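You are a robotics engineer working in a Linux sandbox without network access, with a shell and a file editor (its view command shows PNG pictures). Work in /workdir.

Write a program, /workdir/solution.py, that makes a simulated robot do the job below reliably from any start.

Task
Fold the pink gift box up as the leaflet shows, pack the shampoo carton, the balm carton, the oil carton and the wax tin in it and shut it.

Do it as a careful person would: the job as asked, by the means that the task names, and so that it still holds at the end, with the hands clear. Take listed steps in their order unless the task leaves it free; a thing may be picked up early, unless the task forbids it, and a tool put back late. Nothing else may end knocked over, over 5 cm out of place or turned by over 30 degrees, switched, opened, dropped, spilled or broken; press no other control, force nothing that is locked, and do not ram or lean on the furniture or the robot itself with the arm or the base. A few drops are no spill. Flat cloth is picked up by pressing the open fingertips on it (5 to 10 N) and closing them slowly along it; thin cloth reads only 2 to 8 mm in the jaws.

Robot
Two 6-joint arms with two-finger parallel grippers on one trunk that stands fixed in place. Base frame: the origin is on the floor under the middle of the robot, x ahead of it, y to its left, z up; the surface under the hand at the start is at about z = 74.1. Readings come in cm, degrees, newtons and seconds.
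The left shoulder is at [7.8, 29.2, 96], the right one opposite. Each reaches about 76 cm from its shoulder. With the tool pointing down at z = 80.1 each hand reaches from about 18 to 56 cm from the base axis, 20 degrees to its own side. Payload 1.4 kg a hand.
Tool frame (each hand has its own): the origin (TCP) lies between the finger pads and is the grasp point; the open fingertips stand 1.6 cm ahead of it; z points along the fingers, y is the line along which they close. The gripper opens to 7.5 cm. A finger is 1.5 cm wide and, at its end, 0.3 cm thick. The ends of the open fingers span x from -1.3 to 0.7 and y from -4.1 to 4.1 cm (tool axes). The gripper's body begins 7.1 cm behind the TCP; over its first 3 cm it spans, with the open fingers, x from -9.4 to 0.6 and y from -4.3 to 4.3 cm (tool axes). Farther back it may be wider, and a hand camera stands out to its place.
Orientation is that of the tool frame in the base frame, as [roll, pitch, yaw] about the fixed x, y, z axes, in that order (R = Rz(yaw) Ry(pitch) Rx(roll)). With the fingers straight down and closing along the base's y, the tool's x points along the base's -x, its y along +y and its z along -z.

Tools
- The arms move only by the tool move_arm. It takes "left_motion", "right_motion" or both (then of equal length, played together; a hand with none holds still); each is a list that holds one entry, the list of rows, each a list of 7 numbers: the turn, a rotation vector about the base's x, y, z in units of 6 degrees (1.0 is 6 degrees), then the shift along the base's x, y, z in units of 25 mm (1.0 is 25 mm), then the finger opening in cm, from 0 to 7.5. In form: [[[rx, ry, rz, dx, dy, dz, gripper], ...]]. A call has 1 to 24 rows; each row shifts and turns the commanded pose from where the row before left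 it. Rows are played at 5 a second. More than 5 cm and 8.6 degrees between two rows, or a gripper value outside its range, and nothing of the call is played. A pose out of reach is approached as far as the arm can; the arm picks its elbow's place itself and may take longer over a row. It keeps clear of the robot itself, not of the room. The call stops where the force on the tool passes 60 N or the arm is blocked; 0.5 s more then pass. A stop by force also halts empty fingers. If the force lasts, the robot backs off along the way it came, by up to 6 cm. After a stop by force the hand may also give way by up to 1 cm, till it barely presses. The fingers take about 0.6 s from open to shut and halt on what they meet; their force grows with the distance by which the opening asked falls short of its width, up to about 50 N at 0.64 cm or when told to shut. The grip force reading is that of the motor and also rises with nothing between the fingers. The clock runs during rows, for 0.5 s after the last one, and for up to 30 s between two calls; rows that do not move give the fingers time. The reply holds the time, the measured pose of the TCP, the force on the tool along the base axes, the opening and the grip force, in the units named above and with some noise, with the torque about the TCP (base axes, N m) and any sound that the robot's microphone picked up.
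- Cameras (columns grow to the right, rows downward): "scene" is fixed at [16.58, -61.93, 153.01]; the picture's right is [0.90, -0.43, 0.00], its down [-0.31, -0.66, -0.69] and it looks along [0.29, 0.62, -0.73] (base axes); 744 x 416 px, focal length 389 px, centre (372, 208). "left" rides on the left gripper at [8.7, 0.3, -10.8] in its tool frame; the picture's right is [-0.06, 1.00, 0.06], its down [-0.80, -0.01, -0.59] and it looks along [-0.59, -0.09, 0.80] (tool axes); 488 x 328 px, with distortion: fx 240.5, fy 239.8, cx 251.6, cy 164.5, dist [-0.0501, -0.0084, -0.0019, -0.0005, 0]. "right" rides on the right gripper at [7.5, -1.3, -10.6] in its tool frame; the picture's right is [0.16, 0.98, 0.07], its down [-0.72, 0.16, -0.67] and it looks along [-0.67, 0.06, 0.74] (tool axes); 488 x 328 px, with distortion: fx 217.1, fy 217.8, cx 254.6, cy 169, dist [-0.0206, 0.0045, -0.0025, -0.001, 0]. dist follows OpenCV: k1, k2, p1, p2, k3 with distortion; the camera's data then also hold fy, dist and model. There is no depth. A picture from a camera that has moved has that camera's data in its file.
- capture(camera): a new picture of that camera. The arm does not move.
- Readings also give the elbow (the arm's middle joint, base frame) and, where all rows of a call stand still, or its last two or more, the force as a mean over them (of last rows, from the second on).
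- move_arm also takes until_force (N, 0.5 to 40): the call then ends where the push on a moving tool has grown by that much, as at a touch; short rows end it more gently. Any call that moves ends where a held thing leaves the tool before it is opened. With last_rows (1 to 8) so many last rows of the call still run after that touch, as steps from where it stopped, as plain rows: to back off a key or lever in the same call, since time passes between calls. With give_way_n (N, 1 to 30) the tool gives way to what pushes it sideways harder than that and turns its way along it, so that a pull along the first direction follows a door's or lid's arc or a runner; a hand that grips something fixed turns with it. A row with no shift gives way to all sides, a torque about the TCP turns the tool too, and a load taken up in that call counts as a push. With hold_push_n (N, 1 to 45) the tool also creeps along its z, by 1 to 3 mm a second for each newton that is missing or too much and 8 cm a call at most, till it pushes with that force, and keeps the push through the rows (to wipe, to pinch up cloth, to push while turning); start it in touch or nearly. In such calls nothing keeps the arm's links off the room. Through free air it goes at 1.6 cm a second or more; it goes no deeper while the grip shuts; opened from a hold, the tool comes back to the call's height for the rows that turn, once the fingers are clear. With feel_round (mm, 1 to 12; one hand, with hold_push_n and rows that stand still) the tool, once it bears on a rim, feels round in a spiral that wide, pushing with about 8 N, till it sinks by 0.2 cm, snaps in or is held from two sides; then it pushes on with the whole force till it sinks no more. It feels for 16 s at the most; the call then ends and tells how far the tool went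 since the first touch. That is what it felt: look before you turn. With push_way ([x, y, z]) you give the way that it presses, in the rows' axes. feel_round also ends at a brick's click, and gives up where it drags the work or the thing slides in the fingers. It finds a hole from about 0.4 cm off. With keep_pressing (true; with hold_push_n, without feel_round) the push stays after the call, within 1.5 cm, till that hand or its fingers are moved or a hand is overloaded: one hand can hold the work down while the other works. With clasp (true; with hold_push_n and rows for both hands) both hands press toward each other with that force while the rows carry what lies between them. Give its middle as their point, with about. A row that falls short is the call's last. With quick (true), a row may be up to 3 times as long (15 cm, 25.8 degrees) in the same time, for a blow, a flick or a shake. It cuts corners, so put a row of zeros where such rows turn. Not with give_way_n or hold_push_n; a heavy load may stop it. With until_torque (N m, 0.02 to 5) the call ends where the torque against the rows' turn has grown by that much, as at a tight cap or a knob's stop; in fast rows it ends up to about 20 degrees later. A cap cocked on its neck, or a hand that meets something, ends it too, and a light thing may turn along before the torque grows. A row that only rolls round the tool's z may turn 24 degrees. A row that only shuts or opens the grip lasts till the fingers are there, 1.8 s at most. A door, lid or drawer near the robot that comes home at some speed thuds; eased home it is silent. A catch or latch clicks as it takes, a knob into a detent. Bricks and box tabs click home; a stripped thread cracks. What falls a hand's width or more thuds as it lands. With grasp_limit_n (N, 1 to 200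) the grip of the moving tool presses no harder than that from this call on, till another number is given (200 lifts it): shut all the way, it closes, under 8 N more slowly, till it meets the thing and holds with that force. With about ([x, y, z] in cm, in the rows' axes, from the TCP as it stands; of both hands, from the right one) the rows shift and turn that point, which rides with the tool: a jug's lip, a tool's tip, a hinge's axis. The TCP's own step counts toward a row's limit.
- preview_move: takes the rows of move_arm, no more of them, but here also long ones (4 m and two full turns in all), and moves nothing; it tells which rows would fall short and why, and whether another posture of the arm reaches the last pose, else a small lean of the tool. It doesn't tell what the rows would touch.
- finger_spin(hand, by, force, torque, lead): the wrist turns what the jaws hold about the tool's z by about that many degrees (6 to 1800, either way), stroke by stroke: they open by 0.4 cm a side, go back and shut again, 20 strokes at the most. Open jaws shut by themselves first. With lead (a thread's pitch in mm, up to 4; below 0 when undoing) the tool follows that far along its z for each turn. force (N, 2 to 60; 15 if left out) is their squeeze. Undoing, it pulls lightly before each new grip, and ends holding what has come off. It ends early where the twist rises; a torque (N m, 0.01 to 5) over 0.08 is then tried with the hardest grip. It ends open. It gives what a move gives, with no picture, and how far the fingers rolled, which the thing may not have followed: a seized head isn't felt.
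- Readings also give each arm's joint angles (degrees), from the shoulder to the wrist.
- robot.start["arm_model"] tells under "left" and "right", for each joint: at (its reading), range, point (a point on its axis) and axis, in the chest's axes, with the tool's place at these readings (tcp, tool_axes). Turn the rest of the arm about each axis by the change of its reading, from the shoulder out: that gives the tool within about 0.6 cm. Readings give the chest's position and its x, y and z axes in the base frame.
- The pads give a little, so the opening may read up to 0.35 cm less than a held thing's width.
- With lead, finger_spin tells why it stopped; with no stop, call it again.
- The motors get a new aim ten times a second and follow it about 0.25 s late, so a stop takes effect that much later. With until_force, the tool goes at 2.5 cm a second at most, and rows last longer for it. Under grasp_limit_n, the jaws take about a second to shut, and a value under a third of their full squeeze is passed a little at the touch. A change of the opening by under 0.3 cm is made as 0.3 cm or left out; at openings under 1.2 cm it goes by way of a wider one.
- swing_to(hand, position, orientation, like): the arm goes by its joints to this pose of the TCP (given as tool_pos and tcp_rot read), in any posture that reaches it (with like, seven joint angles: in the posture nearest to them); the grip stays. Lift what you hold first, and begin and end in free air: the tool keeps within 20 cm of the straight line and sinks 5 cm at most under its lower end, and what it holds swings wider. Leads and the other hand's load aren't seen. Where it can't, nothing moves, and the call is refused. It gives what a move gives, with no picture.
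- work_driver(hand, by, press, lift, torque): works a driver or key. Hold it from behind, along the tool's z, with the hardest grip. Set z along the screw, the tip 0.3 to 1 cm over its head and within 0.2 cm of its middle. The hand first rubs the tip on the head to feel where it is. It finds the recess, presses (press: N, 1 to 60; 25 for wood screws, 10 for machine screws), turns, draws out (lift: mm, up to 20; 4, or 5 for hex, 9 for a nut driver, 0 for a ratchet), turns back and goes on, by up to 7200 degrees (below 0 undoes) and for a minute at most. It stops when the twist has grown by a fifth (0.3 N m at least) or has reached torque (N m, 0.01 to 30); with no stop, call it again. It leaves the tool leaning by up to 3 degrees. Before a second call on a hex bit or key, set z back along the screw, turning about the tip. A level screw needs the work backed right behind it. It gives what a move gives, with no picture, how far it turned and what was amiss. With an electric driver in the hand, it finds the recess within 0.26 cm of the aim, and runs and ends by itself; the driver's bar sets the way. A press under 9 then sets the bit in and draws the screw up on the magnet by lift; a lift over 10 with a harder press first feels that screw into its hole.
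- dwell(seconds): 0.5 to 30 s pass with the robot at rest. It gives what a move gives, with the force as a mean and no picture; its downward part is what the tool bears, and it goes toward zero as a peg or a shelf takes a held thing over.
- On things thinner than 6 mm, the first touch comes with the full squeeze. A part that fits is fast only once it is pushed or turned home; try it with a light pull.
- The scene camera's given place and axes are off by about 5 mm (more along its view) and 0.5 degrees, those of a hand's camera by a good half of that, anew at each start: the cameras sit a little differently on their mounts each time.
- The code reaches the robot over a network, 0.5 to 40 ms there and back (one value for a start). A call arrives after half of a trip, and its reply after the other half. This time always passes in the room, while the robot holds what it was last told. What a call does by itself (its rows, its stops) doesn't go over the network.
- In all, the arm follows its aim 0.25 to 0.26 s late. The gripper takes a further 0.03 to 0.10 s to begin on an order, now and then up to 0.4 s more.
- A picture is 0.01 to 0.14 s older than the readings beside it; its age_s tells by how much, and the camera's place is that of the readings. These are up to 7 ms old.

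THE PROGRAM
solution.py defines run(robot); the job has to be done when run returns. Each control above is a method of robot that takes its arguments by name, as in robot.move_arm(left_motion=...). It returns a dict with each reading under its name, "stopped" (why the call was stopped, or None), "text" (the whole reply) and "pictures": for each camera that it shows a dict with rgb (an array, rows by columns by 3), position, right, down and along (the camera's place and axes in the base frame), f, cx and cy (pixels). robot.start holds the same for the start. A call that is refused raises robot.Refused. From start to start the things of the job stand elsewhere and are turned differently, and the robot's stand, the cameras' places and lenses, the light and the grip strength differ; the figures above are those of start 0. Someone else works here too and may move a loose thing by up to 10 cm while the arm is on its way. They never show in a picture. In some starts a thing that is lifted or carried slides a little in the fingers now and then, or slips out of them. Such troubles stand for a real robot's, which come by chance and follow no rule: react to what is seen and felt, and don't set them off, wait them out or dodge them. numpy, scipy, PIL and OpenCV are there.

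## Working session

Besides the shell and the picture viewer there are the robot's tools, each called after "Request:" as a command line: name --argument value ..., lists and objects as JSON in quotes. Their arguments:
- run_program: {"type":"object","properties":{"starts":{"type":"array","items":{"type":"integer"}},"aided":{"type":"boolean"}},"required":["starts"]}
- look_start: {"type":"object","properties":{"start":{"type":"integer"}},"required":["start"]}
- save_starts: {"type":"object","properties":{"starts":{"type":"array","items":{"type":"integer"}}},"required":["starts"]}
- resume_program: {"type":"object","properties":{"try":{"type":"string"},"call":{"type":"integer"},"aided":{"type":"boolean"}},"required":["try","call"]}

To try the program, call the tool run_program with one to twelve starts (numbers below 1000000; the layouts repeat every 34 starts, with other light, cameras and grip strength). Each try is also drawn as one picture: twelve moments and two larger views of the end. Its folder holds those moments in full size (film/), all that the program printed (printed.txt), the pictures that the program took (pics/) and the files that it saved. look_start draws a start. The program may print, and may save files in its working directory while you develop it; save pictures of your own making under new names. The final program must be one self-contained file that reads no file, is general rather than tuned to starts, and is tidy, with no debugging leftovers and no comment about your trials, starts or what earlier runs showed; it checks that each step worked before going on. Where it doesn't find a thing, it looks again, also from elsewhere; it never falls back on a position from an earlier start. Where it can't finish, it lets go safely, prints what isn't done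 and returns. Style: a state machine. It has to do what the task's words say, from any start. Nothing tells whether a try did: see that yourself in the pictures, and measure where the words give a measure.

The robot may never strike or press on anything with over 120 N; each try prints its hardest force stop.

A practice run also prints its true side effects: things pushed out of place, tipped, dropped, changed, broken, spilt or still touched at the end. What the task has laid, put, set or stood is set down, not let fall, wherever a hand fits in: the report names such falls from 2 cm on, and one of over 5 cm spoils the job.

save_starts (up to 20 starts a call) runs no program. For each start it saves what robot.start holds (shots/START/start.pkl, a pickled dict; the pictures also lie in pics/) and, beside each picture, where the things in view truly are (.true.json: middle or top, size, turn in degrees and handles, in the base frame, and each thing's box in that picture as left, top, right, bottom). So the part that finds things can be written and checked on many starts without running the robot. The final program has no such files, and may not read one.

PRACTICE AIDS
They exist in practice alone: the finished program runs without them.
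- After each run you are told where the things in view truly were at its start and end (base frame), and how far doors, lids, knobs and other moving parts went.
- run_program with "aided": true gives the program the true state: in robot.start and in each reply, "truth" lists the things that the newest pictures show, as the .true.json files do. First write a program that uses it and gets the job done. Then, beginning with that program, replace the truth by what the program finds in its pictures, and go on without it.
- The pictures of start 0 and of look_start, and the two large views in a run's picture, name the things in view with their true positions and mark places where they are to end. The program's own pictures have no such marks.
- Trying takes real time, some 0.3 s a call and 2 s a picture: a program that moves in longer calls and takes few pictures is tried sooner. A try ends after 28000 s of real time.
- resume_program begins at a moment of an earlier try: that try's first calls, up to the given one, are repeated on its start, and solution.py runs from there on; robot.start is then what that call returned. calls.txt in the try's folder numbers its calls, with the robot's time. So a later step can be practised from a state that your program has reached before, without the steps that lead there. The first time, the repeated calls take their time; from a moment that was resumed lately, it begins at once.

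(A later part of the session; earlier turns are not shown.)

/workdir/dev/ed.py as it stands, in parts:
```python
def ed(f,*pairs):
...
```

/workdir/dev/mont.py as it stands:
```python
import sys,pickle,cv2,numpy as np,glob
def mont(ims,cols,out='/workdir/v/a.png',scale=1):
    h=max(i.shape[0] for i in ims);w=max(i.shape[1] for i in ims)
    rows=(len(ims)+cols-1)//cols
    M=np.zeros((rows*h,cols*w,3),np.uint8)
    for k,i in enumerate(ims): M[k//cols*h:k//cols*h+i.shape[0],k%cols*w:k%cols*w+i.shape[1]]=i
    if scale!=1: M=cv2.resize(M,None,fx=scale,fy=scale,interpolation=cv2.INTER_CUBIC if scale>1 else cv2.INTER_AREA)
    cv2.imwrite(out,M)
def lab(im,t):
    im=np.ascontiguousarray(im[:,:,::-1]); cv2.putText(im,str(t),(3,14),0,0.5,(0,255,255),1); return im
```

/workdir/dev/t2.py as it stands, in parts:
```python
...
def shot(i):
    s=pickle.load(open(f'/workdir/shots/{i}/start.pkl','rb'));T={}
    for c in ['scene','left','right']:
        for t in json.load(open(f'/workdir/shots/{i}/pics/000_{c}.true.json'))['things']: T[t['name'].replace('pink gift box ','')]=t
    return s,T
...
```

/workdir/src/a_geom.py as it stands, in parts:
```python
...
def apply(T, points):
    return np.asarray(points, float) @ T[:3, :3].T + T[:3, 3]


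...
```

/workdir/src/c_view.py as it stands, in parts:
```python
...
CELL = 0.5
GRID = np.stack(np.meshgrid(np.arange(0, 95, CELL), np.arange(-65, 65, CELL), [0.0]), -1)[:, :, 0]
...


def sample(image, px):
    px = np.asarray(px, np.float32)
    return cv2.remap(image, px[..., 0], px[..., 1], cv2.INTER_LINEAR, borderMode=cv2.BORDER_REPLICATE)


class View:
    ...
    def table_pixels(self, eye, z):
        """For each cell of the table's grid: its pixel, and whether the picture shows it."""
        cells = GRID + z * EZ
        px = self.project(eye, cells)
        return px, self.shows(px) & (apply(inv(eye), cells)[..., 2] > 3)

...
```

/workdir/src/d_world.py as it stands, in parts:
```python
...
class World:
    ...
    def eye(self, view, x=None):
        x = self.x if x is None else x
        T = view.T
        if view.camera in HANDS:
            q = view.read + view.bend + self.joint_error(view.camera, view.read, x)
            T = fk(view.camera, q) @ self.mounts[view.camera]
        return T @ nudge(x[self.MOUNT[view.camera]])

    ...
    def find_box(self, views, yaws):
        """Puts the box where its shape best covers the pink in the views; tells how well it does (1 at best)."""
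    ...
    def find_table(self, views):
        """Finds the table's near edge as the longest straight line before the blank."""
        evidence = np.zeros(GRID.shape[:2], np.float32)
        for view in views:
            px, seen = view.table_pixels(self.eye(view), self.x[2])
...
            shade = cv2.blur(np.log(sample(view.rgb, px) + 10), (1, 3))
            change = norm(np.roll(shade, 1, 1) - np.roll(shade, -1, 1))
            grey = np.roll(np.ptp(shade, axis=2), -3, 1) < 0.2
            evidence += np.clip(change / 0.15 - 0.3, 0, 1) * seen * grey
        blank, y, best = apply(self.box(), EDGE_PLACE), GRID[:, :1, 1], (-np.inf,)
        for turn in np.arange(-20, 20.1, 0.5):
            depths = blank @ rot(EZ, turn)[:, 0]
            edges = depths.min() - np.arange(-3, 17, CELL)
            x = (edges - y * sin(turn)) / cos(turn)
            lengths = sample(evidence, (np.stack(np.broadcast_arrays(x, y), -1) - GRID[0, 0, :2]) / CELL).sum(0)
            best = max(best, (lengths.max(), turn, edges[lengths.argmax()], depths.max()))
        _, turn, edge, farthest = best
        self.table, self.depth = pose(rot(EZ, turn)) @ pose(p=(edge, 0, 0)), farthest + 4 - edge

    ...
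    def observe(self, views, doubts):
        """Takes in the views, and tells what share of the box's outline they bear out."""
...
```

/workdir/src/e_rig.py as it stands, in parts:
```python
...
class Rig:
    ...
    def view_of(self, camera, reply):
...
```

```bash
cd /workdir && cat src/g_pack.py src/h_job.py
```

```text
# ---------------------------------------------------------------- packing

BITE = 1.25   # how far below a good's top the fingertips reach


class Grasp(namedtuple("Grasp", "hand turn lean")):
    """A hand that closes across a good's width."""

    def step(self, good, opening, rise=0.0):
        R, point = rot(EZ, heading(good.T[:, 0]) + self.turn) @ DOWN @ rot(EY, -self.lean), np.array([-0.25, 0, 1.6])
        return Step(tool_at(R, good.place() + (good.size[2] - BITE + rise) * EZ, point),
                    min(good.size[1] + opening, WIDE), point=point)


class Packer(Folder):
    """The ways of finding, fetching and stowing the goods."""

    def find_goods(self, views, names):
        """Takes for each good the find on which the views agree best."""
        world, eyes, poses = self.world, [self.world.eye(view) for view in views], self.world.poses()
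        for name in names:
            masks = [cv2.dilate(view.tinted(KINDS[name][0]), np.ones((5, 5))) for view in views]
            best = (1.0, None)
            for good, score in itertools.chain(*[spot_good(*seen, name, poses, world.x[2]) for seen in zip(views, eyes)]):
                for view, eye, mask in zip(views, eyes, masks):
                    px = view.project(eye, good.dots(0.8))[None]
                    score += 0.5 * np.mean(view.shows(px) * (2.0 * sample(mask, px) - 1))
                if self.inland(good.place()) > 0 and score > best[0]:
                    best = (score, good)
            world.goods.pop(name, None)
            if best[1]:
                world.goods[name] = best[1]

    def seek_goods(self, names, views=()):
        """Looks for these goods from where the hands are, then from elsewhere."""
        self.find_goods([*views, *self.look()], names)
        for (x, y, turn), hand in itertools.product(((32, 36, 0), (24, 44, 45), (22, 22, -20), (36, 12, -30)), HANDS):
            missing = [name for name in names if name not in self.world.goods]
            if missing:
                self.alone(hand, Step(pose(rot(EZ, turn * SIDE[hand]) @ DOWN, (x, y * SIDE[hand], self.world.x[2] + 21)), 3))
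                self.find_goods(self.look(), missing)

    def sight(self, view, guess, resize=0.005):
        """The good as the view shows it near the guess, or None."""
        eye, poses = self.world.eye(view), self.world.poses()
        hull = cv2.convexHull(np.float32(view.project(eye, guess.corners())))
        near = [blob for blob in blobs(view, guess.name) if cv2.intersectConvexConvex(hull, blob)[0] > 0.25 * cv2.contourArea(blob)]
        if near:
            good, overlap = fit_good(view, eye, cv2.convexHull(np.vstack(near))[:, 0], guess, poses, resize)
            if overlap > 0.55:
                return good
        return None

    def slot(self, good):
        """Where the good is let down in the box, and how it is then slid to make room for the next one."""
        (length, width, _), packed = good.size, [other.corners() for other in self.world.packed.values()]
        if not packed:
            x, y, turn, slide = width / 2 - 7.2, 0.2, 90, (0, 0)
        elif len(packed) == 1:
            left = packed[0][:, 0].max()
            x, y, turn = (left + 8.9) / 2, 6.8 - width / 2, 0
            slide = (left + length / 2 + 0.1 - x, 0.5)
        elif len(packed) == 2:
            back = packed[1][:, 1].min()
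            x, y, turn = 7.0 - width / 2, (back - 7.35) / 2, 90
            slide = (0, back - length / 2 - 0.1 - y)
        else:
            x, y = (packed[0][:, 0].max() + packed[2][:, 0].min()) / 2, (packed[1][:, 1].min() - 6.5) / 2
            turn, slide = 0, (0, 0)
        box = self.world.box()
        return good._replace(T=box @ pose(rot(EZ, turn), (x, y, BOARD))), box[:3, :2] @ slide

    def grasps(self, good, opening):
        """Ranked ways of holding the good where it is."""
        options = []
        for hand, turn, lean in itertools.product(HANDS, range(0, 360, 30 if good.name == TIN else 180), (0, 10, 20, 30, -10, -20)):
            grasp = Grasp(hand, turn, lean)
            options.append((0.0015 * lean ** 2, hand, [grasp.step(good, opening, rise) for rise in (0, 7.5)], grasp))
        return self.rank(options, self.standing(good.name), True)

    def draw_near(self, good):
        """Presses lightly on a good that no hand can take, and slides it to where one can."""
        hand = "left" if good.place()[1] > 0 else "right"
        arm, blocks, options = self.arms[hand], self.standing(good.name) + panel_blocks(self.world.poses()), []
        inward = heading(np.array([6, 30 * SIDE[hand]]) - good.place()[:2])

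        def on_top(good, lean, shift=(0, 0, 0)):
            R, point = rot(EZ, inward + 180) @ DOWN @ rot(EY, -lean), fingertip(lean, 0)
            return Step(tool_at(R, good.place() + good.size[2] * EZ + shift, point), 1.0, point=point)

        for turn, length in itertools.product(range(0, 360, 20), range(4, 25, 4)):
            shift = length * rot(EZ, inward + turn)[:, 0]
            swept = good.dots() + np.linspace(0, shift, 8)[:, None]
            gaps = np.min([block_distance(swept - 2 * EZ, *block).min(1) for block in blocks], 0)
            if gaps.min() > min(gaps[0] - 0.2, 1.5) and self.inland(swept[-1]).min() > 2.5:
                cost = 0.08 * length - self.best(self.grasps(good.moved(pose(p=shift)), 2.4))[0]
                options += [(cost + 0.02 * lean, hand, [on_top(good, lean).raised(6), on_top(good, lean), on_top(good, lean, shift)],
                             (lean, shift)) for lean in (5, 20, 35, 48) if cost < 8]
        choice = self.best(self.rank(options, self.standing(good.name), False, 30))[1]
        if choice is None:
            raise Setback(f"the {good.name} is out of reach")
        lean, shift = choice
        self.alone(hand, on_top(good, lean))
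        good = self.confirm(hand, good)
        pull = 2 * unit(shift) - 5 * EZ
        arm.settle(on_top(good, lean, -0.4 * unit(shift)).raised(1))
        arm.go(on_top(good, lean, -0.4 * unit(shift))._replace(force=-5 * EZ), speed=0.4)
        arm.go(on_top(good, lean)._replace(force=pull), on_top(good, lean, shift)._replace(force=pull), speed=0.7)
        arm.relax()
        self.lift(hand)

    def confirm(self, hand, good):
        """The good as the hand over it sees it."""
        seen = self.sight(self.picture(hand), good, 0.04)
        if seen is None or norm(seen.place() - good.place()) > 3:
            raise Setback(f"the {good.name} is not where it was")
        return seen

    def pick(self, good, grasp):
        arm = self.arms[grasp.hand]
        opening = 2.4 if self.room(grasp.hand, [grasp.step(good, 2.4)], self.standing(good.name), True)[0] > 1 else 1.2
        self.alone(grasp.hand, grasp.step(good, opening))
        good = self.confirm(grasp.hand, good)
        arm.settle(grasp.step(good, opening, 3))
        good = self.world.goods[good.name] = self.confirm(grasp.hand, good)
        arm.settle(grasp.step(good, opening, BITE + 0.6))
        arm.go(grasp.step(good, opening), speed=0.4, rest=1)
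        if arm.miss(grasp.step(good, opening))[2] > 0.6:
            raise Setback(f"the fingers do not pass the {good.name}")
        arm.go(grasp.step(good, -1.2), rest=6, grasp_limit_n=9)
        if abs(arm.width - good.size[1]) > 0.7:
            raise Setback(f"the {good.name} is not in the jaws")
        middle = apply(arm.place(), (0, 0, 1.2)) - good.place()
        good = good._replace(T=pose(p=arm.place()[:3, 1] * (middle @ arm.place()[:3, 1])) @ good.T)
        arm.carried = good.moved(inv(arm.place()))
        del self.world.goods[good.name]
        self.lift(grasp.hand)

    def check_load(self, arm):
        """Looks at the box, and at how the good now sits in the jaws."""
        view = self.look([arm.hand])[0]
        seen = self.sight(view, arm.carried.moved(arm.place()))
        if arm.width < arm.carried.size[1] - 0.9:
            raise Setback(f"the {arm.carried.name} has slipped out")
        if seen:
            arm.carried = seen.moved(inv(arm.place()))

    def stow(self, grasp):
        """Sets the carried good down in its slot."""
        arm, world = self.arms[grasp.hand], self.world

        def above(rise):
            step = grasp.step(self.slot(arm.carried)[0], 0)
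            held, slot = arm.carried.moved(step.T), self.slot(arm.carried)[0]
            return Step(pose(p=slot.place() - held.place() + rise * EZ) @ step.T, arm.grip, point=step.point)

        self.alone(arm.hand, above(0))
        for _ in range(3):
            for rise in (5.8, 3.0):
                self.check_load(arm)
                arm.settle(above(rise))
            arm.go(above(1.2), speed=0.4, rest=1)
            if arm.miss(above(1.2))[2] < 0.5:
                break
            arm.go(above(5.8))
            world.loosen_box(0.5, 2)
            self.review(arm.hand)
        else:
            raise Setback(f"the {arm.carried.name} does not go into its place")
        slid = above(0.15)._replace(T=pose(p=self.slot(arm.carried)[1]) @ above(0.15).T)
        arm.go(above(0.5), slid.raised(0.3), slid.raised(-0.15)._replace(force=-2 * EZ), speed=0.3, rest=1)
        world.packed[arm.carried.name] = arm.carried.moved(inv(world.box()) @ slid.raised(-0.15).T)
        self.open_jaws(arm)
        world.loosen_box(0.5, 2)
        self.lift(arm.hand)
        self.review(arm.hand)

    def open_jaws(self, arm):
        arm.carried = None
        arm.relax()
        arm.go(arm.here()._replace(grip=min(arm.width + 1.0, WIDE)), speed=0.4, rest=2, grasp_limit_n=200)
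        arm.go(arm.here().raised(2), speed=0.5)

    def review(self, hand):
        """Measures where the packed goods lie."""
        world, view = self.world, self.look([hand, "scene"])[0]
        for name, good in world.packed.items():
            seen = self.sight(view, good.moved(world.box()))
            if seen:
                world.packed[name] = seen.moved(inv(world.box()))

    def set_down(self, arm):
        """Lowers the carried good on a free spot of the table."""
        good, blocks, options = arm.carried, self.standing() + panel_blocks(self.world.poses()), []
        for x, y, turn in itertools.product(range(28, 53, 4), range(8, 45, 4), range(0, 360, 45)):
            lying = good._replace(T=pose(rot(EZ, turn), (x, y * SIDE[arm.hand], self.world.x[2])))
            gap = min(self.inland(lying.dots()).min(), *(block_distance(lying.dots(), *block).min() for block in blocks))
            step = Step(lying.T @ inv(good.T), arm.grip)
            options.append((0.02 * y - min(gap, 5), arm.hand, [step, step.raised(7.5)], step))
        step = self.best(self.rank(options))[1]
        self.lift(arm.hand)
        self.alone(arm.hand, step)
        arm.go(step.raised(1), step._replace(force=-2 * EZ), speed=0.6, rest=1)
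        self.open_jaws(arm)


# ---------------------------------------------------------------- the job

FRONT_COURSE = {"front": (0, 3, 28, 52, 90), "rim": (0, 6, 21, 43, 80), "inner": (0, 10, 11, 56, 99)}
LID_COURSE = {"back": (0, 15, 45, 64, 80, 90), "lid": (0, 6, 15, 47, 62, 91)}


class Job(Packer):
    """The steps of the job. Each looks what is left to do, does it and checks it, or raises a Setback."""

    def survey(self):
        world = self.world
        views = [self.picture(camera) for camera in CAMERAS]
        if world.find_box(views, np.arange(-180, 180, 4)) < 0.45 or world.observe(views, {}) < 0.6:
            raise Setback("the blank is not in view")
        world.find_table(views)
        for hand, (turn, height) in itertools.product(HANDS, ((-40, 13), (20, 9), (-90, 9))):
            place = (np.clip(world.x[0] - 7, 33, 38), 9 * SIDE[hand], world.x[2] + height)
            self.alone(hand, Step(tool_at(rot(EZ, turn * SIDE[hand]) @ DOWN, place), 3.0))
            views.append(self.picture(hand))
            world.sight_fingers(views[-1], self.arms[hand].width)
            world.observe(views[-1:], {})
        self.park()
        self.seek_goods(KINDS, views)

    def square_up(self):
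        """Lays the blank along the table's edge, between the arms."""
        best = np.array([37, -3 * cos(self.world.x[3]), 180 * round(self.world.x[3] / 180)])
        for _ in range(2):
            here = self.world.x[World.PLACE]
            place = min([here, *self.berths(12)], key=lambda p: norm((p - best) * (1, 0.7, 0.3)))
            if norm((place - here) * (1, 0.7, 0.3)) > 5:
                self.drag(place)

    def crease(self, name, stance, top, goal):
        """Works a flap over in pinches, each up to the top angle, till it stays at the goal."""
        for _ in range(9):
            if self.world.angle(name) >= goal:
                return
            if self.world.angle(name) < 7:
                self.crack(stance, flap_length(name))
            else:
                self.ratchet(stance, flap_length(name), top)
            self.look([stance.hand, "scene"], {name: (0, 120)})
        raise Setback(f"the {name.strip('+-')} does not stay up")

    def fold_sides(self):
        for name in ("side+", "side-"):
            if self.world.angle(name) < 80:
                stance, = self.arrange(lambda: self.best(self.flap_options(name, (0, -3, 3))))
                self.alone(stance.hand, stance.step(flap_length(name) - 7, 0, 0, WIDE, INNER))
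                self.look(doubts={name: (0, 120)})
                self.crease(name, stance, 165, 80)
                self.lift(stance.hand)

    def fold_ears(self):
        for name in ("front ear+", "back ear+", "front ear-", "back ear-"):
            for _ in range(4):
                if self.world.angle(name) >= 84:
                    break
                stance, hold = self.ear_stance(name)
                self.take_hold(hold, stance.hand, stance.poke(-30), 15)
                if self.world.angle(name) < 35:
                    self.poke_ear(stance)
                    self.lift(stance.hand)
                    self.look(doubts={name: (-30, 100)})
                if self.world.angle(name) > 15:
                    self.turn_ear(stance, 178)
                    self.lift(stance.hand)
                self.release(hold)
                self.look(doubts={name: (-30, 130)})
            if self.world.angle(name) < 78:
                raise Setback("an ear does not stay in")

    def front_in_place(self):
        return self.tabs_clicked() or sum(map(self.world.angle, FRONT_COURSE)) > 245

    def fold_front(self):
        world = self.world
        if not self.front_in_place():
            if world.angle("front") < 15:
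                stance, = self.arrange(lambda: self.best(self.flap_options("rim", (0, -1.5, 1.5), 5.07, False)))
                self.alone(stance.hand, stance.step(-2, 0, 0, WIDE, INNER))
                self.crack(stance, 5.07, 30)
                self.lift(stance.hand)
                self.look(doubts=FRONT_COURSE)
            stance, hold = self.front_stance()
            self.take_hold(hold, stance.hand, stance.scoop(11, 0), 24)
            if world.angle("front") < 15:
                self.scoop_front(stance)
                self.lift(stance.hand)
                self.look(doubts=FRONT_COURSE)
            if world.angle("front") >= 15:
                self.roll_front(stance)
                self.stroke_front(stance)
                self.lift(stance.hand)
            self.release(hold)
            self.look(doubts=FRONT_COURSE)
        if not self.front_in_place():
            raise Setback("the front wall does not stay rolled over")
        for name, angle in {"front": 89.5, "rim": 80, "inner": 99}.items():
            world.expect(name, angle)
        for name in ("side+", "side-", "front ear+", "front ear-"):
            world.expect(name, 89.3)

    def press_tabs(self):
        """Presses on the rolled wall till both tabs have clicked home."""
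        for x in (0, -4, 4):
            if self.tabs_clicked():
                return
            hold, = self.arrange(lambda: self.best(self.holds([(x, -7.7)], z=TOP, grip=0.3, leans=(0, 10), force=32)))
            self.alone(hold.hand, hold.step())
            self.look([hold.hand])
            self.press(hold, 14)
            for force in (22, 30, 38):
                if not self.tabs_clicked() and self.arms[hold.hand].miss(hold.step())[2] > -0.7:
                    self.arms[hold.hand].go(hold.step(-force * EZ), speed=0.3, rest=2)
            self.release(hold)
            self.look()
        if not self.tabs_clicked():
            raise Setback("the tabs have not clicked home")

    def raise_back(self):
        world = self.world
        if world.angle("flap") < 10:
            stance, = self.arrange(lambda: self.best(self.flap_options("flap", (0, -3, 3), whole=False)))
            self.alone(stance.hand, stance.step(-3, 0, 0, WIDE, INNER))
            self.crease("flap", stance, 100, 10)
            self.lift(stance.hand)

        def plan():
            raised = panel_blocks(world.poses(changes={"back": 90, "lid": 30}))
            return self.choose(self.lid_options(23.6, 30), self.holds([(0, -3), (0, -5), (-3, -5), (3, -5)], raised[5:7]))

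        stance, hold = self.arrange(plan)
        arm = self.arms[stance.hand]
        self.take_hold(hold, stance.hand, stance.heave(26.6, 0), 14)
        self.raise_lid(stance, "flap", 32)
        self.look(doubts={"back": (0, 60, 92), "lid": (0, 30, 30)})
        stood = world.angle("back") > 70
        arm.go(stance.heave(12.5, 95), stance.heave(16, 70), stance.heave(22, 35), stance.heave(28, 22))
        self.look(doubts=LID_COURSE)
        self.lift(stance.hand)
        self.release(hold)
        if not stood:
            raise Setback("the back wall did not come up")

    def fold_tucks(self):
        """The wings must stand by themselves to pass the sides. The flap is to keep its spring, which holds the lid."""
        world = self.world
        for name, top, goal in (("wing+", 178, 89), ("wing-", 178, 89), ("flap", 102, 45)):
            if world.angle(name) < goal:
                stance, hold = self.arrange(lambda: self.choose(self.flap_options(name, (0, -2, 2)),
                                                                self.holds([(x, y) for x in (0, -3, 3) for y in (-3, 0)])))
                self.take_hold(hold, stance.hand, self.on_lid(stance, world.angle("back")), 12)
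                self.bear_down(stance)
                self.crease(name, stance, top, goal)
                world.expect("back", 25, 5)
                self.lift(stance.hand)
                self.release(hold)
                self.look(doubts=LID_COURSE)

    def pack(self):
        world = self.world
        for name in [name for name in KINDS if name not in world.packed]:
            for _ in range(3):
                self.seek_goods([name])
                if name not in world.goods:
                    raise Setback(f"the {name} is not in view")
                picks = self.grasps(world.goods[name], 1.6)
                if self.best(picks)[0] > -4:
                    break
                self.draw_near(world.goods[name])
            else:
                raise Setback(f"the {name} can't be taken")

            def plan():
                pairs = itertools.product(picks, self.grasps(self.slot(world.goods[name])[0], 0))
                return max(((self.comfort(a[0]) + self.comfort(b[0] + 1) - a[1], a[4], b[4]) for a, b in pairs
                            if (a[4].hand, a[4].lean) == (b[4].hand, b[4].lean) and b[0] > 0.1),
                           key=lambda pair: pair[0], default=(-np.inf, None, None))

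            take, put = self.arrange(plan, 8)
            self.pick(world.goods[name], take)
            self.stow(put)

    def lid_angle(self):
        return self.world.angle("back") + self.world.angle("lid") - 90

    def shut(self):
        world = self.world

        def plan():
            fronts = self.rank([(cost + 0.3 * abs(s.along), s.hand, [
                s.step(0.6, 0.2, -32, 0.2, INNER), s.step(4, 10, -25, 0.2, INNER), s.step(-1.5, 9, -25, 0.2, INNER),
                s.step(-2.5, TOP, -10, 0.2, INNER, (0, -14))], s)
                for cost, s in self.stances("front", (0, -2, 2), (-12, 4, 20, 35))], self.standing("back"))
            return self.choose(self.lid_options(20, 90), fronts)

        back, front = self.arrange(plan, 10)
        pusher, tucker = self.arms[back.hand], self.arms[front.hand]
        self.travel(**{back.hand: self.over(back.heave(23, 0)), front.hand: front.step(4, 8, -32, 0.2, INNER)})
        self.look(doubts=LID_COURSE)
        tucker.settle(front.step(1.5, 1, -32, 0.2, INNER))
        tucker.go(front.step(0.6, 0.6, -32, 0.2, INNER), front.step(0.6, 0.2, -32, 0.2, INNER, (0, -6)))
        self.raise_lid(back, "lid", 28.16)
        pusher.go(*[back.lower(angle, 2.5) for angle in (40, 48, 56)], speed=0.5)
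        tucker.relax()
        tucker.glide(front.step(3.5, 2, -32, 0.2, INNER), front.step(4, 9, -25, 0.2, INNER))
        aim = 60
        for _ in range(4):
            world.loosen_box(0.6, 2)
            self.look(doubts={"back": (88, 88), "lid": (30, 85)})
            back = back.as_aimed(pusher)
            if abs(self.lid_angle() - 67) < 3.5:
                break
            aim += np.clip(0.8 * (67 - self.lid_angle()), -8, 8)
            pusher.go(back.lower(aim, 2.5), speed=0.4)
        if abs(self.lid_angle() - 66) > 8:
            raise Setback("the lid does not come down")
        self.tuck_flap(back, front, aim)

    def tuck_flap(self, back, front, aim):
        """One hand braces the lid's hinge; the other bends the flap in by its middle and draws it down into the box."""
        world, pusher, tucker = self.world, self.arms[back.hand], self.arms[front.hand]
        tucker.settle(front.tuck(self.lid_angle(), world.angle("flap")).raised(1.2))
        self.look([front.hand])
        lid = self.lid_angle()
        tucker.settle(front.tuck(lid, world.angle("flap") - 15))
        for flap, push in ((65, 1.0), (80, 2.2), (93, 3.4), (105, 4.6)):
            tucker.go(front.tuck(lid, flap, push), speed=0.4)
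            pusher.go(back.lower(aim, 2.5, push))
        world.loosen_box(0.6, 2)
        world.expect("lid", world.angle("lid"), 4)
        self.look(doubts={"flap": (45, 130)})
        back, front = back.as_aimed(pusher), front.as_aimed(tucker)
        for angle in np.linspace(lid, 81, 4)[1:]:
            tucker.go(front.tuck(angle, 105, 4.6), speed=0.4)
            pusher.go(back.lower(aim + angle - lid, 2.5, 4.6), speed=0.3)
        for flap, push in ((80, 2.3), (30, 0)):
            tucker.go(front.tuck(80, flap, push), speed=0.4)
            pusher.go(back.lower(85, 6, push), speed=0.3)
        pusher.go(back.lower(89, 9), speed=0.3)
        tucker.glide(front.step(1, 8.5, -20, 0.2, INNER))
        world.loosen_box(0.6, 2)
        world.expect("lid", 87, 4)
        self.look(doubts={"flap": (20, 100)})
        tucker.glide(front.step(-2.5, 7.5, -10, 0.2, INNER))
        tucker.go(front.step(-2.5, TOP, -10, 0.2, INNER, (0, -12)), speed=0.4)
        pusher.relax()
        pusher.glide(pusher.here()._replace(grip=WIDE).raised(0.4), pusher.here()._replace(grip=WIDE).raised(5), speed=0.5)
        tucker.relax()
        self.lift(front.hand)
        world.loosen_box(0.6, 2)
        self.look(doubts=LID_COURSE)

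    def recover(self):
        """Lets go gently, clears the hands, and looks how things stand."""
        for arm in self.arms.values():
            arm.relax()
        for arm in self.arms.values():
            if arm.carried and arm.width > arm.carried.size[1] - 0.9:
                self.set_down(arm)
            else:
                self.open_jaws(arm)
        self.lift(*HANDS)
        self.world.loosen_box(1, 3)
        self.look()
```

```bash
cd /workdir && cat dev/hook.py dev/xl.py dev/x1.py dev/t2.py dev/t3.py dev/lk.py dev/ed.py o.sh; ls; ls runs | tail -5
```

```text
# ======== dev hook
import pickle, base64, zlib, traceback, time
np.set_printoptions(suppress=True, linewidth=200, precision=2)
SHORT = {"left side":"side-","right side":"side+","left front ear":"front ear-","right front ear":"front ear+","left back ear":"back ear-","right back ear":"back ear+","front wall":"front","wall top":"rim","inner wall":"inner","back wall":"back","lid":"lid","left lid wing":"wing-","right lid wing":"wing+","lid flap":"flap"}
AB = {n: n.replace("front ear", "fe").replace("back ear", "be").replace("side", "s").replace("wing", "w") for n in NAMES}
class Dev:
    ang = {}; box = None; things = {}; calls = 0; clock = 0; verbose = True; rig = None; looks = []; cheat = True; said = {}; keep = True
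def P(*a):
    with open("out.txt", "a") as f: f.write(" ".join(str(x) for x in a) + "\n")
def dnote(r):
    for t in r.get("truth") or []:
        n = t["name"].replace("pink gift box ", "")
        if n in SHORT: Dev.ang[SHORT[n]] = t["now"]
        elif n == "pink gift box": Dev.box = t
        else: Dev.things[n] = t
    Dev.clock = r.get("clock", Dev.clock)
def differs(n, a):
    b = Dev.said.get(n, 0)
    if n != "box": return abs(a - b) >= 2
    return b == 0 or (abs(np.array(a.replace("t", "").split(","), float) - np.array(b.replace("t", "").split(","), float)) > (0.25, 0.25, 1.5, 1.5)).any()
def tstr(full=False):
    now = {AB[n]: int(round(a)) for n, a in Dev.ang.items()}
    if Dev.box: now["box"] = "%.1f,%.1f,%.0f,t%s" % (*Dev.box["centre"][:2], Dev.box["yaw"], Dev.box["tilt"])
    s = " ".join(f"{n}={a}" for n, a in now.items() if (a != 0 if full else differs(n, a)))
    Dev.said.update({n: a for n, a in now.items() if full or differs(n, a)})
    return s
class Spy:
    def __init__(s, r): s._r = r; s.start = r.start; s.Refused = r.Refused; dnote(r.start)
    def __getattr__(s, n):
        def f(**kw):
            Dev.calls += 1
            r = getattr(s._r, n)(**kw); dnote(r)
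            if n != "capture":
                for l in r["text"].split("\n"):
                    if not l.startswith(("clock", "left_", "right_", "chest")) and "joints allow" not in l and "stops so far" not in l: P("  >>", l[:200])
            return r
        return f
_go = Arm.go
def go(self, *steps, **kw):
    try: _go(self, *steps, **kw)
    finally:
        if Dev.verbose and steps:
            B = inv(self.world.box()); s = steps[-1]; t = tstr()
            if t or Dev.verbose > 1:
                P(f"  {self.hand[0]}", apply(B @ self.place(), s.point).round(1), "m", (B[:3, :3] @ self.miss(s)).round(1), "F", (B[:3, :3] @ -self.force).round().astype(int), "g%.1f/%.0f" % (self.width, self.squeeze), t)
Arm.go = go
_look = Rig.look
def slim(v):
    return dict(camera=v.camera, pic=v.pic, free=np.packbits(v.free), read=v.read, bend=v.bend)
_vi = View.__init__
def vi(self, camera, picture, gains=1):
    _vi(self, camera, picture, gains); self.pic = dict(picture, gains=gains); self.pic["rgb"] = cv2.imencode(".png", np.asarray(picture["rgb"], np.uint8))[1]
View.__init__ = vi
def look(self, cameras=(*HANDS, "scene"), doubts=None):
    W = self.world; x0, P0 = W.x.copy(), W.P.copy()
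    views = _look(self, cameras, doubts)
    if Dev.keep: Dev.looks.append(dict(views=[slim(v) for v in views], x=x0, P=P0, x1=W.x.copy(), doubts=doubts, ang=dict(Dev.ang), box=Dev.box, things=dict(Dev.things), mounts=W.mounts, call=Dev.calls))
    hit, due = W.support(views, W.x)
    bad = {n: (round(W.angle(n)), round(a)) for n, a in Dev.ang.items() if abs(W.angle(n) - a) > 3 or n in (doubts or {})}
    e = W.x[:4] - [*Dev.box["centre"][:2], Dev.box["foot_top_z"][0], Dev.box["yaw"]] if Dev.box else W.x[:4]
    if bad or Dev.verbose > 1 or abs(e[:3]).max() > 1.5 or hit.sum() < 0.55 * due.sum():
        P(f" look#{len(Dev.looks)-1} c{Dev.calls}", "".join(c[0] for c in cameras), "sup %.2f" % (hit.sum() / (due.sum() + 1)), e.round(1), " ".join(f"{AB[n]}:{a}/{b}" for n, (a, b) in bad.items()))
    if Dev.cheat:
        for n, (a, b) in bad.items():
            if abs(a - b) > 6: W.expect(n, b, 2)
    return views
Rig.look = look
def checkpoint(rig, tag):
    a = rig.arms["left"]; a.play([(a.command, float(np.clip(a.grip, 0, WIDE)))])
    d = dict(world={k: v for k, v in rig.world.__dict__.items() if k not in ("goods", "packed")}, goods={n: tuple(g) for n, g in rig.world.goods.items()}, packed={n: tuple(g) for n, g in rig.world.packed.items()},
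             arms={h: {k: v for k, v in a.__dict__.items() if k not in ("robot", "world")} for h, a in rig.arms.items()},
             rig={k: v for k, v in rig.__dict__.items() if k not in ("robot", "world", "arms")}, ang=Dev.ang, box=Dev.box, things=Dev.things, calls=Dev.calls)
    pickle.dump(d, open(f"ck_{tag}.pkl", "wb")); P(f"CHECKPOINT {tag} call {Dev.calls} t={Dev.clock:.0f}", tstr(True))
def restore(cls, robot):
    d = pickle.loads(zlib.decompress(base64.b64decode(CK)))
    rig = cls.__new__(cls); rig.__dict__.update(d["rig"]); rig.robot = robot
    rig.world = World(None); rig.world.__dict__.update(d["world"]); rig.arms = {}
    rig.world.goods = {n: Good(*g) for n, g in d["goods"].items()}
    rig.world.packed = {n: Good(*g) for n, g in d.get("packed", {}).items()}
    for h in HANDS:
        a = rig.arms[h] = Arm.__new__(Arm); a.clicks = 0; a.__dict__.update(d["arms"][h]); a.robot, a.world, a.carried = robot, rig.world, None
    Dev.ang, Dev.box, Dev.things, Dev.calls = d["ang"], d["box"], d["things"], d["calls"]; tstr()
    return rig
def short(s): return None if s is None else tuple(round(float(x), 1) if isinstance(x, float) else x for x in s[1:])
def run(robot):
    try: main(Spy(robot))
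    except Exception: P(traceback.format_exc()[-900:])
    P(f"END call {Dev.calls} t={Dev.clock:.0f}", tstr(True))
    pickle.dump(Dev.looks, open("looks.pkl", "wb"))
def flap(r, name, top, alongs, goal, n=8):
    W = r.world; L = flap_length(name)
    st = r.flap_stance(name, alongs); P(name, short(st))
    r.alone(st.hand, st.step(L - 6.9, 0, 0, WIDE, INNER)); r.look()
    for i in range(n):
        if W.angle(name) >= goal: break
        if W.angle(name) < 6: r.crack(st, L)
        else: r.ratchet(st, L, top)
        r.look([st.hand, "scene"], doubts={name: (0, 120)})
    r.lift(st.hand)

def lidflap(r, name, top, alongs, goal, n=8):
    W = r.world; L = flap_length(name)
    st, hold = r.arrange(lambda: r.choose(r.flap_options(name, alongs), r.tray_holds())); P(name, short(st), short(hold))
    r.take_hold(hold, st.hand, st.step(L - 7, 0, 0, WIDE, INNER), 12)
    r.bear_down(st, L - 7)
    for i in range(n):
        if W.angle(name) >= goal: break
        if W.angle(name) < 6: r.crack(st, L)
        else: r.ratchet(st, L, top)
        r.look([st.hand, "scene"], doubts={name: (0, 120)})
    W.expect("back", 25, 5)
    r.lift(st.hand, hold.hand); r.look(doubts={"back": (0, 50)})

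def ear(r, name, top):
    st, hold = r.ear_stance(name); P(name, short(st), short(hold))
    r.travel(**{hold.hand: r.over(hold.step()), st.hand: r.over(st.poke(-30))}); r.look()
    r.press(hold, 15)
    if r.world.angle(name) < 35: r.poke_ear(st); r.lift(st.hand); r.look(doubts={name: (-20, 100)})
    r.turn_ear(st, top); r.lift(st.hand, hold.hand); r.look(doubts={name: (-20, 130)})
def main(robot):
    r = restore(Folder, robot); Dev.verbose = 1; W = r.world; Dev.cheat = False
    a, b = Stance(W, 'left', 'back', 0, -90, 4), Stance(W, 'right', 'front', 0.5, 90, 4); A, B = r.arms[a.hand], r.arms[b.hand]
    def see(**k):
        W.loosen_box(0.5, 2)
        for n, v in k.items(): W.expect(n, v, 5)
        r.look(); P("  est", [round(W.angle(n)) for n in ("back", "lid", "flap")], [round(Dev.ang[n]) for n in ("back", "lid", "flap")])
    W.x[[0, 1, 3]] += (-0.9, -0.4, 5); see()
    f = np.zeros(3)
    for x in (66, 70): f = A.urge(a.lower(x)._replace(force=f), 6)
    see(lid=68); lid = W.angle("lid") + W.angle("back") - 90
    B.settle(b.tuck(lid, W.angle("flap")).raised(1.2)); see()
    Dev.verbose = 2
    for x, p in ((70, 1), (85, 2.3), (97, 3.5), (105, 4.6)):
        B.go(b.tuck(lid, x, p), speed=0.5); s = a.lower(70, (-p, 0)); A.go(s._replace(force=s.force + f))
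    see(flap=100)
    g = B.urge(b.tuck(lid, 105, 4.6), 8); P(g); see(flap=105)
    for x in (74, 78, 81):
        B.go(b.tuck(x, 105)._replace(force=g), speed=0.4)
        s = a.lower(x, (-4.6, 0)); A.go(s._replace(force=s.force + f), speed=0.3)
    see(lid=80)
    B.go(b.tuck(81, 80, 2), speed=0.4); A.go(a.lower(83, (-2, -5)), speed=0.3)
    B.go(b.tuck(80, 30), speed=0.4); A.go(a.lower(85, (0, -6)), speed=0.3)
    A.go(a.lower(89, (0, -10)), speed=0.3); see(lid=88, flap=88)
    B.glide(b.step(0, 8.5, -15, 0.1), b.step(-2.5, 8.5, -10, 0.1)); B.go(b.step(-2.5, 5, -10, 0.1, force=(0, -12)), speed=0.4)
    checkpoint(r, "shut")
    A.relax(); A.go(a.lower(88)._replace(grip=7.5).raised(0.5), a.lower(88)._replace(grip=7.5).raised(6), speed=0.3)
    B.go(b.step(-2.5, 5, -10, 0.1), b.step(-2.5, 10, -10, 0.1), speed=0.4); see()
    robot.dwell(seconds=30); see(); robot.dwell(seconds=30); see(); P(Dev.ang)
import sys,json,pickle,glob,time,os
sys.path.insert(0,'/workdir/dev')
from mont import mont,lab
for _f in sorted(glob.glob('/workdir/src/[a-z]_*.py')): exec(compile(open(_f).read(),_f,'exec'))
np.set_printoptions(precision=2,suppress=True,linewidth=200)
def shot(i):
    s=pickle.load(open(f'/workdir/shots/{i}/start.pkl','rb'));T={}
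    for c in ['scene','left','right']:
        for t in json.load(open(f'/workdir/shots/{i}/pics/000_{c}.true.json'))['things']: T[t['name'].replace('pink gift box ','')]=t
    return s,T
def rpose(r,h): return pose(Rotation.from_euler("xyz", r[h + "_tcp_rot"], degrees=True).as_matrix(), r[h + "_tool_pos"])
def draw(W,v,x=None,scale=1):
    im=v.rgb.astype(np.uint8).copy(); im[v.free==0]//=2
    im=cv2.resize(im,None,fx=scale,fy=scale,interpolation=cv2.INTER_CUBIC)
    e=visible_edges(v,W.eye(v,x),W.poses(x))
    if len(e.px):
        m,f=find_edges(v,e,1.5)
        for p,ok in zip(e.px,f&(abs(m)<1.5)): cv2.circle(im,tuple(np.rint((p+.5)*scale-.5).astype(int).tolist()),1,(0,255,0) if ok else (0,0,255),-1)
    return im
def unslim(d):
    p=dict(d['pic']);p['rgb']=cv2.imdecode(p['rgb'],1);v=View(d['camera'],p,p.get('gains',1));v.read,v.bend=d['read'],d['bend']
    v.free=np.unpackbits(d['free'])[:v.free.size].reshape(v.free.shape);return v
exec(open('dev/t2.py').read())
class R: pass
ims=[];S={}
for i in range(36):
    s,T=shot(i);R.start=s;r=Job(R);W=r.world;V=[r.view_of(c,s) for c in CAMERAS]
    q=W.find_box(V,np.arange(-180,180,6));W.observe(V,{});W.find_table(V);r.find_goods(V,KINDS);im=np.zeros(GRID.shape[:2]+(3,),np.uint8)
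    for n in KINDS:
        if n not in W.goods: print(i,'miss',n,end='; ')
        elif norm(W.goods[n].place()[:2]-T[n]['centre'][:2])>2.5: print(i,'WRONG',n,W.goods[n].place(),T[n]['centre'],end='; ')
    for v in V:
        px,seen=v.table_pixels(W.eye(v),W.x[2]);im[seen]=sample(v.rgb,px).clip(0,255)[seen]
    for y in range(-60,61,10): cv2.circle(im,tuple(np.rint((apply(W.table,(0,y,0))[:2]+(0,65))*2).astype(int).tolist()),1,(0,255,0),-1)
    ims.append(lab(im.transpose(1,0,2)[::-1,::-1][90:170],i));S[i]=(W.x,W.table,W.depth)
mont(ims,6);pickle.dump(S,open('v/tables.pkl','wb'))
exec(open('/workdir/dev/t2.py').read())
def looks(run): return pickle.load(open(sorted(glob.glob(f'/workdir/runs/{run}*/looks.pkl'))[-1],'rb'))
def wof(l,after=True):
    W=World(l['mounts']);W.x=(l['x1'] if after else l['x']).copy();W.P=l['P'].copy();return W
if __name__=='__main__' and len(sys.argv)>2:
    L=looks(sys.argv[1]);ims=[]
    for a in sys.argv[2:]:
        i=int(a.rstrip('lrsp'));cams=a[len(str(i)):]
        for d in L[i]['views']:
            if d['camera'][0] in cams or not cams.strip('p'):
                v=unslim(d);im=v.rgb.astype(np.uint8) if 'p' in cams else draw(wof(L[i]),v)
                if v.camera=='scene':
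                    c=v.project(v.T,L[i]['x'][:3]+(0,4,3)).astype(int);x0=int(np.clip(c[0]-122,0,744-244));y0=int(np.clip(c[1]-82,0,416-164))
                    im=cv2.resize(v.rgb.astype(np.uint8),None,fx=2,fy=2,interpolation=cv2.INTER_CUBIC) if 'p' in cams else draw(wof(L[i]),v,scale=2);im=im[2*y0:2*y0+328,2*x0:2*x0+488]
                ims.append(lab(im,f'{i}{v.camera[0]}'))
    mont(ims,3)
def ed(f,*pairs):
    f='/workdir/'+f; s=open(f).read()
    for a,b in zip(pairs[::2],pairs[1::2]):
        if isinstance(a,tuple):
            i=s.index(a[0]); j=s.index(a[1],i+1) if a[1] else len(s); s=s[:i]+b+s[j:]
        else:
            assert s.count(a)==1,(a,s.count(a)); s=s.replace(a,b)
    open(f,'w').write(s)
#!/bin/bash
sed 's/  */ /g; s/\[ /[/g' $(ls -d /workdir/runs/${1}* | tail -1)/out.txt
__pycache__
b.sh
dev
mk.py
o.sh
pics
runs
shots
solution.py
src
start0
v
045_start14
046_start14
047_start14
048_start14
049_start14
```

```bash
cd /workdir && python3 - <<'E'
exec(open('dev/ed.py').read())
ed('src/d_world.py',
"seen = cv2.erode(np.uint8(seen & (sample(view.pink, px) < 25)), np.ones((3, 5)))",
"seen = cv2.erode(np.uint8(seen & (sample(view.pink, px) < 25) & ~TRUNK), np.ones((3, 5)))")
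ed('src/c_view.py',
"[:, :, 0]\n\n\ndef sample",
"[:, :, 0]\nTRUNK = (GRID[..., 0] < 19) & (abs(GRID[..., 1]) < 40)   # where the robot's own foot shows\n\n\ndef sample")
E
time python3 dev/t3.py
```

```text
4 miss oil carton; 5 miss balm carton; 8 miss wax tin; 18 miss balm carton; 19 miss oil carton; 20 miss wax tin; 26 miss shampoo carton; 
real	0m38.254s
user	0m44.401s
sys	0m0.347s
```

View /workdir/v/a.png

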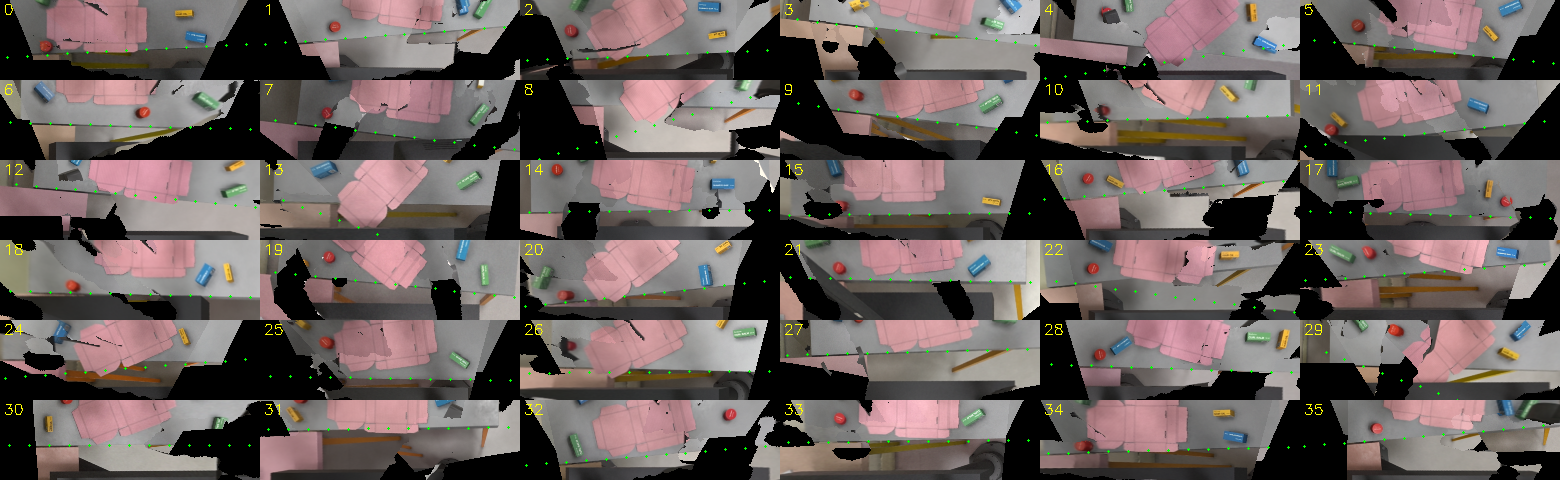

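```bash
cd /workdir && python3 - <<'E'
exec(open('dev/ed.py').read())
ed('src/d_world.py',"np.arange(-3, 17, CELL)","np.arange(-10, 17, CELL)","np.arange(-20, 20.1, 0.5)","np.arange(-15, 15.1, 0.5)")
E
cat > dev/t4.py <<'E'
exec(open('dev/t2.py').read())
class R: pass
ims=[]
for i in map(int,sys.argv[1:]):
    s,T=shot(i);R.start=s;r=Job(R);W=r.world;V=[r.view_of(c,s) for c in CAMERAS]
    q=W.find_box(V,np.arange(-180,180,6));W.observe(V,{});W.find_table(V);im=np.zeros(GRID.shape[:2]+(3,),np.uint8)
    for v in V:
        px,seen=v.table_pixels(W.eye(v),W.x[2]);im[seen]=sample(v.rgb,px).clip(0,255)[seen]
    for y in range(-60,61,10): cv2.circle(im,tuple(np.rint((apply(W.table,(0,y,0))[:2]+(0,65))*2).astype(int).tolist()),1,(0,255,0),-1)
    ims.append(lab(cv2.resize(im.transpose(1,0,2)[::-1,::-1][50:170],None,fx=1.5,fy=1.5),i))
mont(ims,3)
E
python3 dev/t4.py 4 8 13 22 24 29 19 12 35
```

```text
(no output)
```

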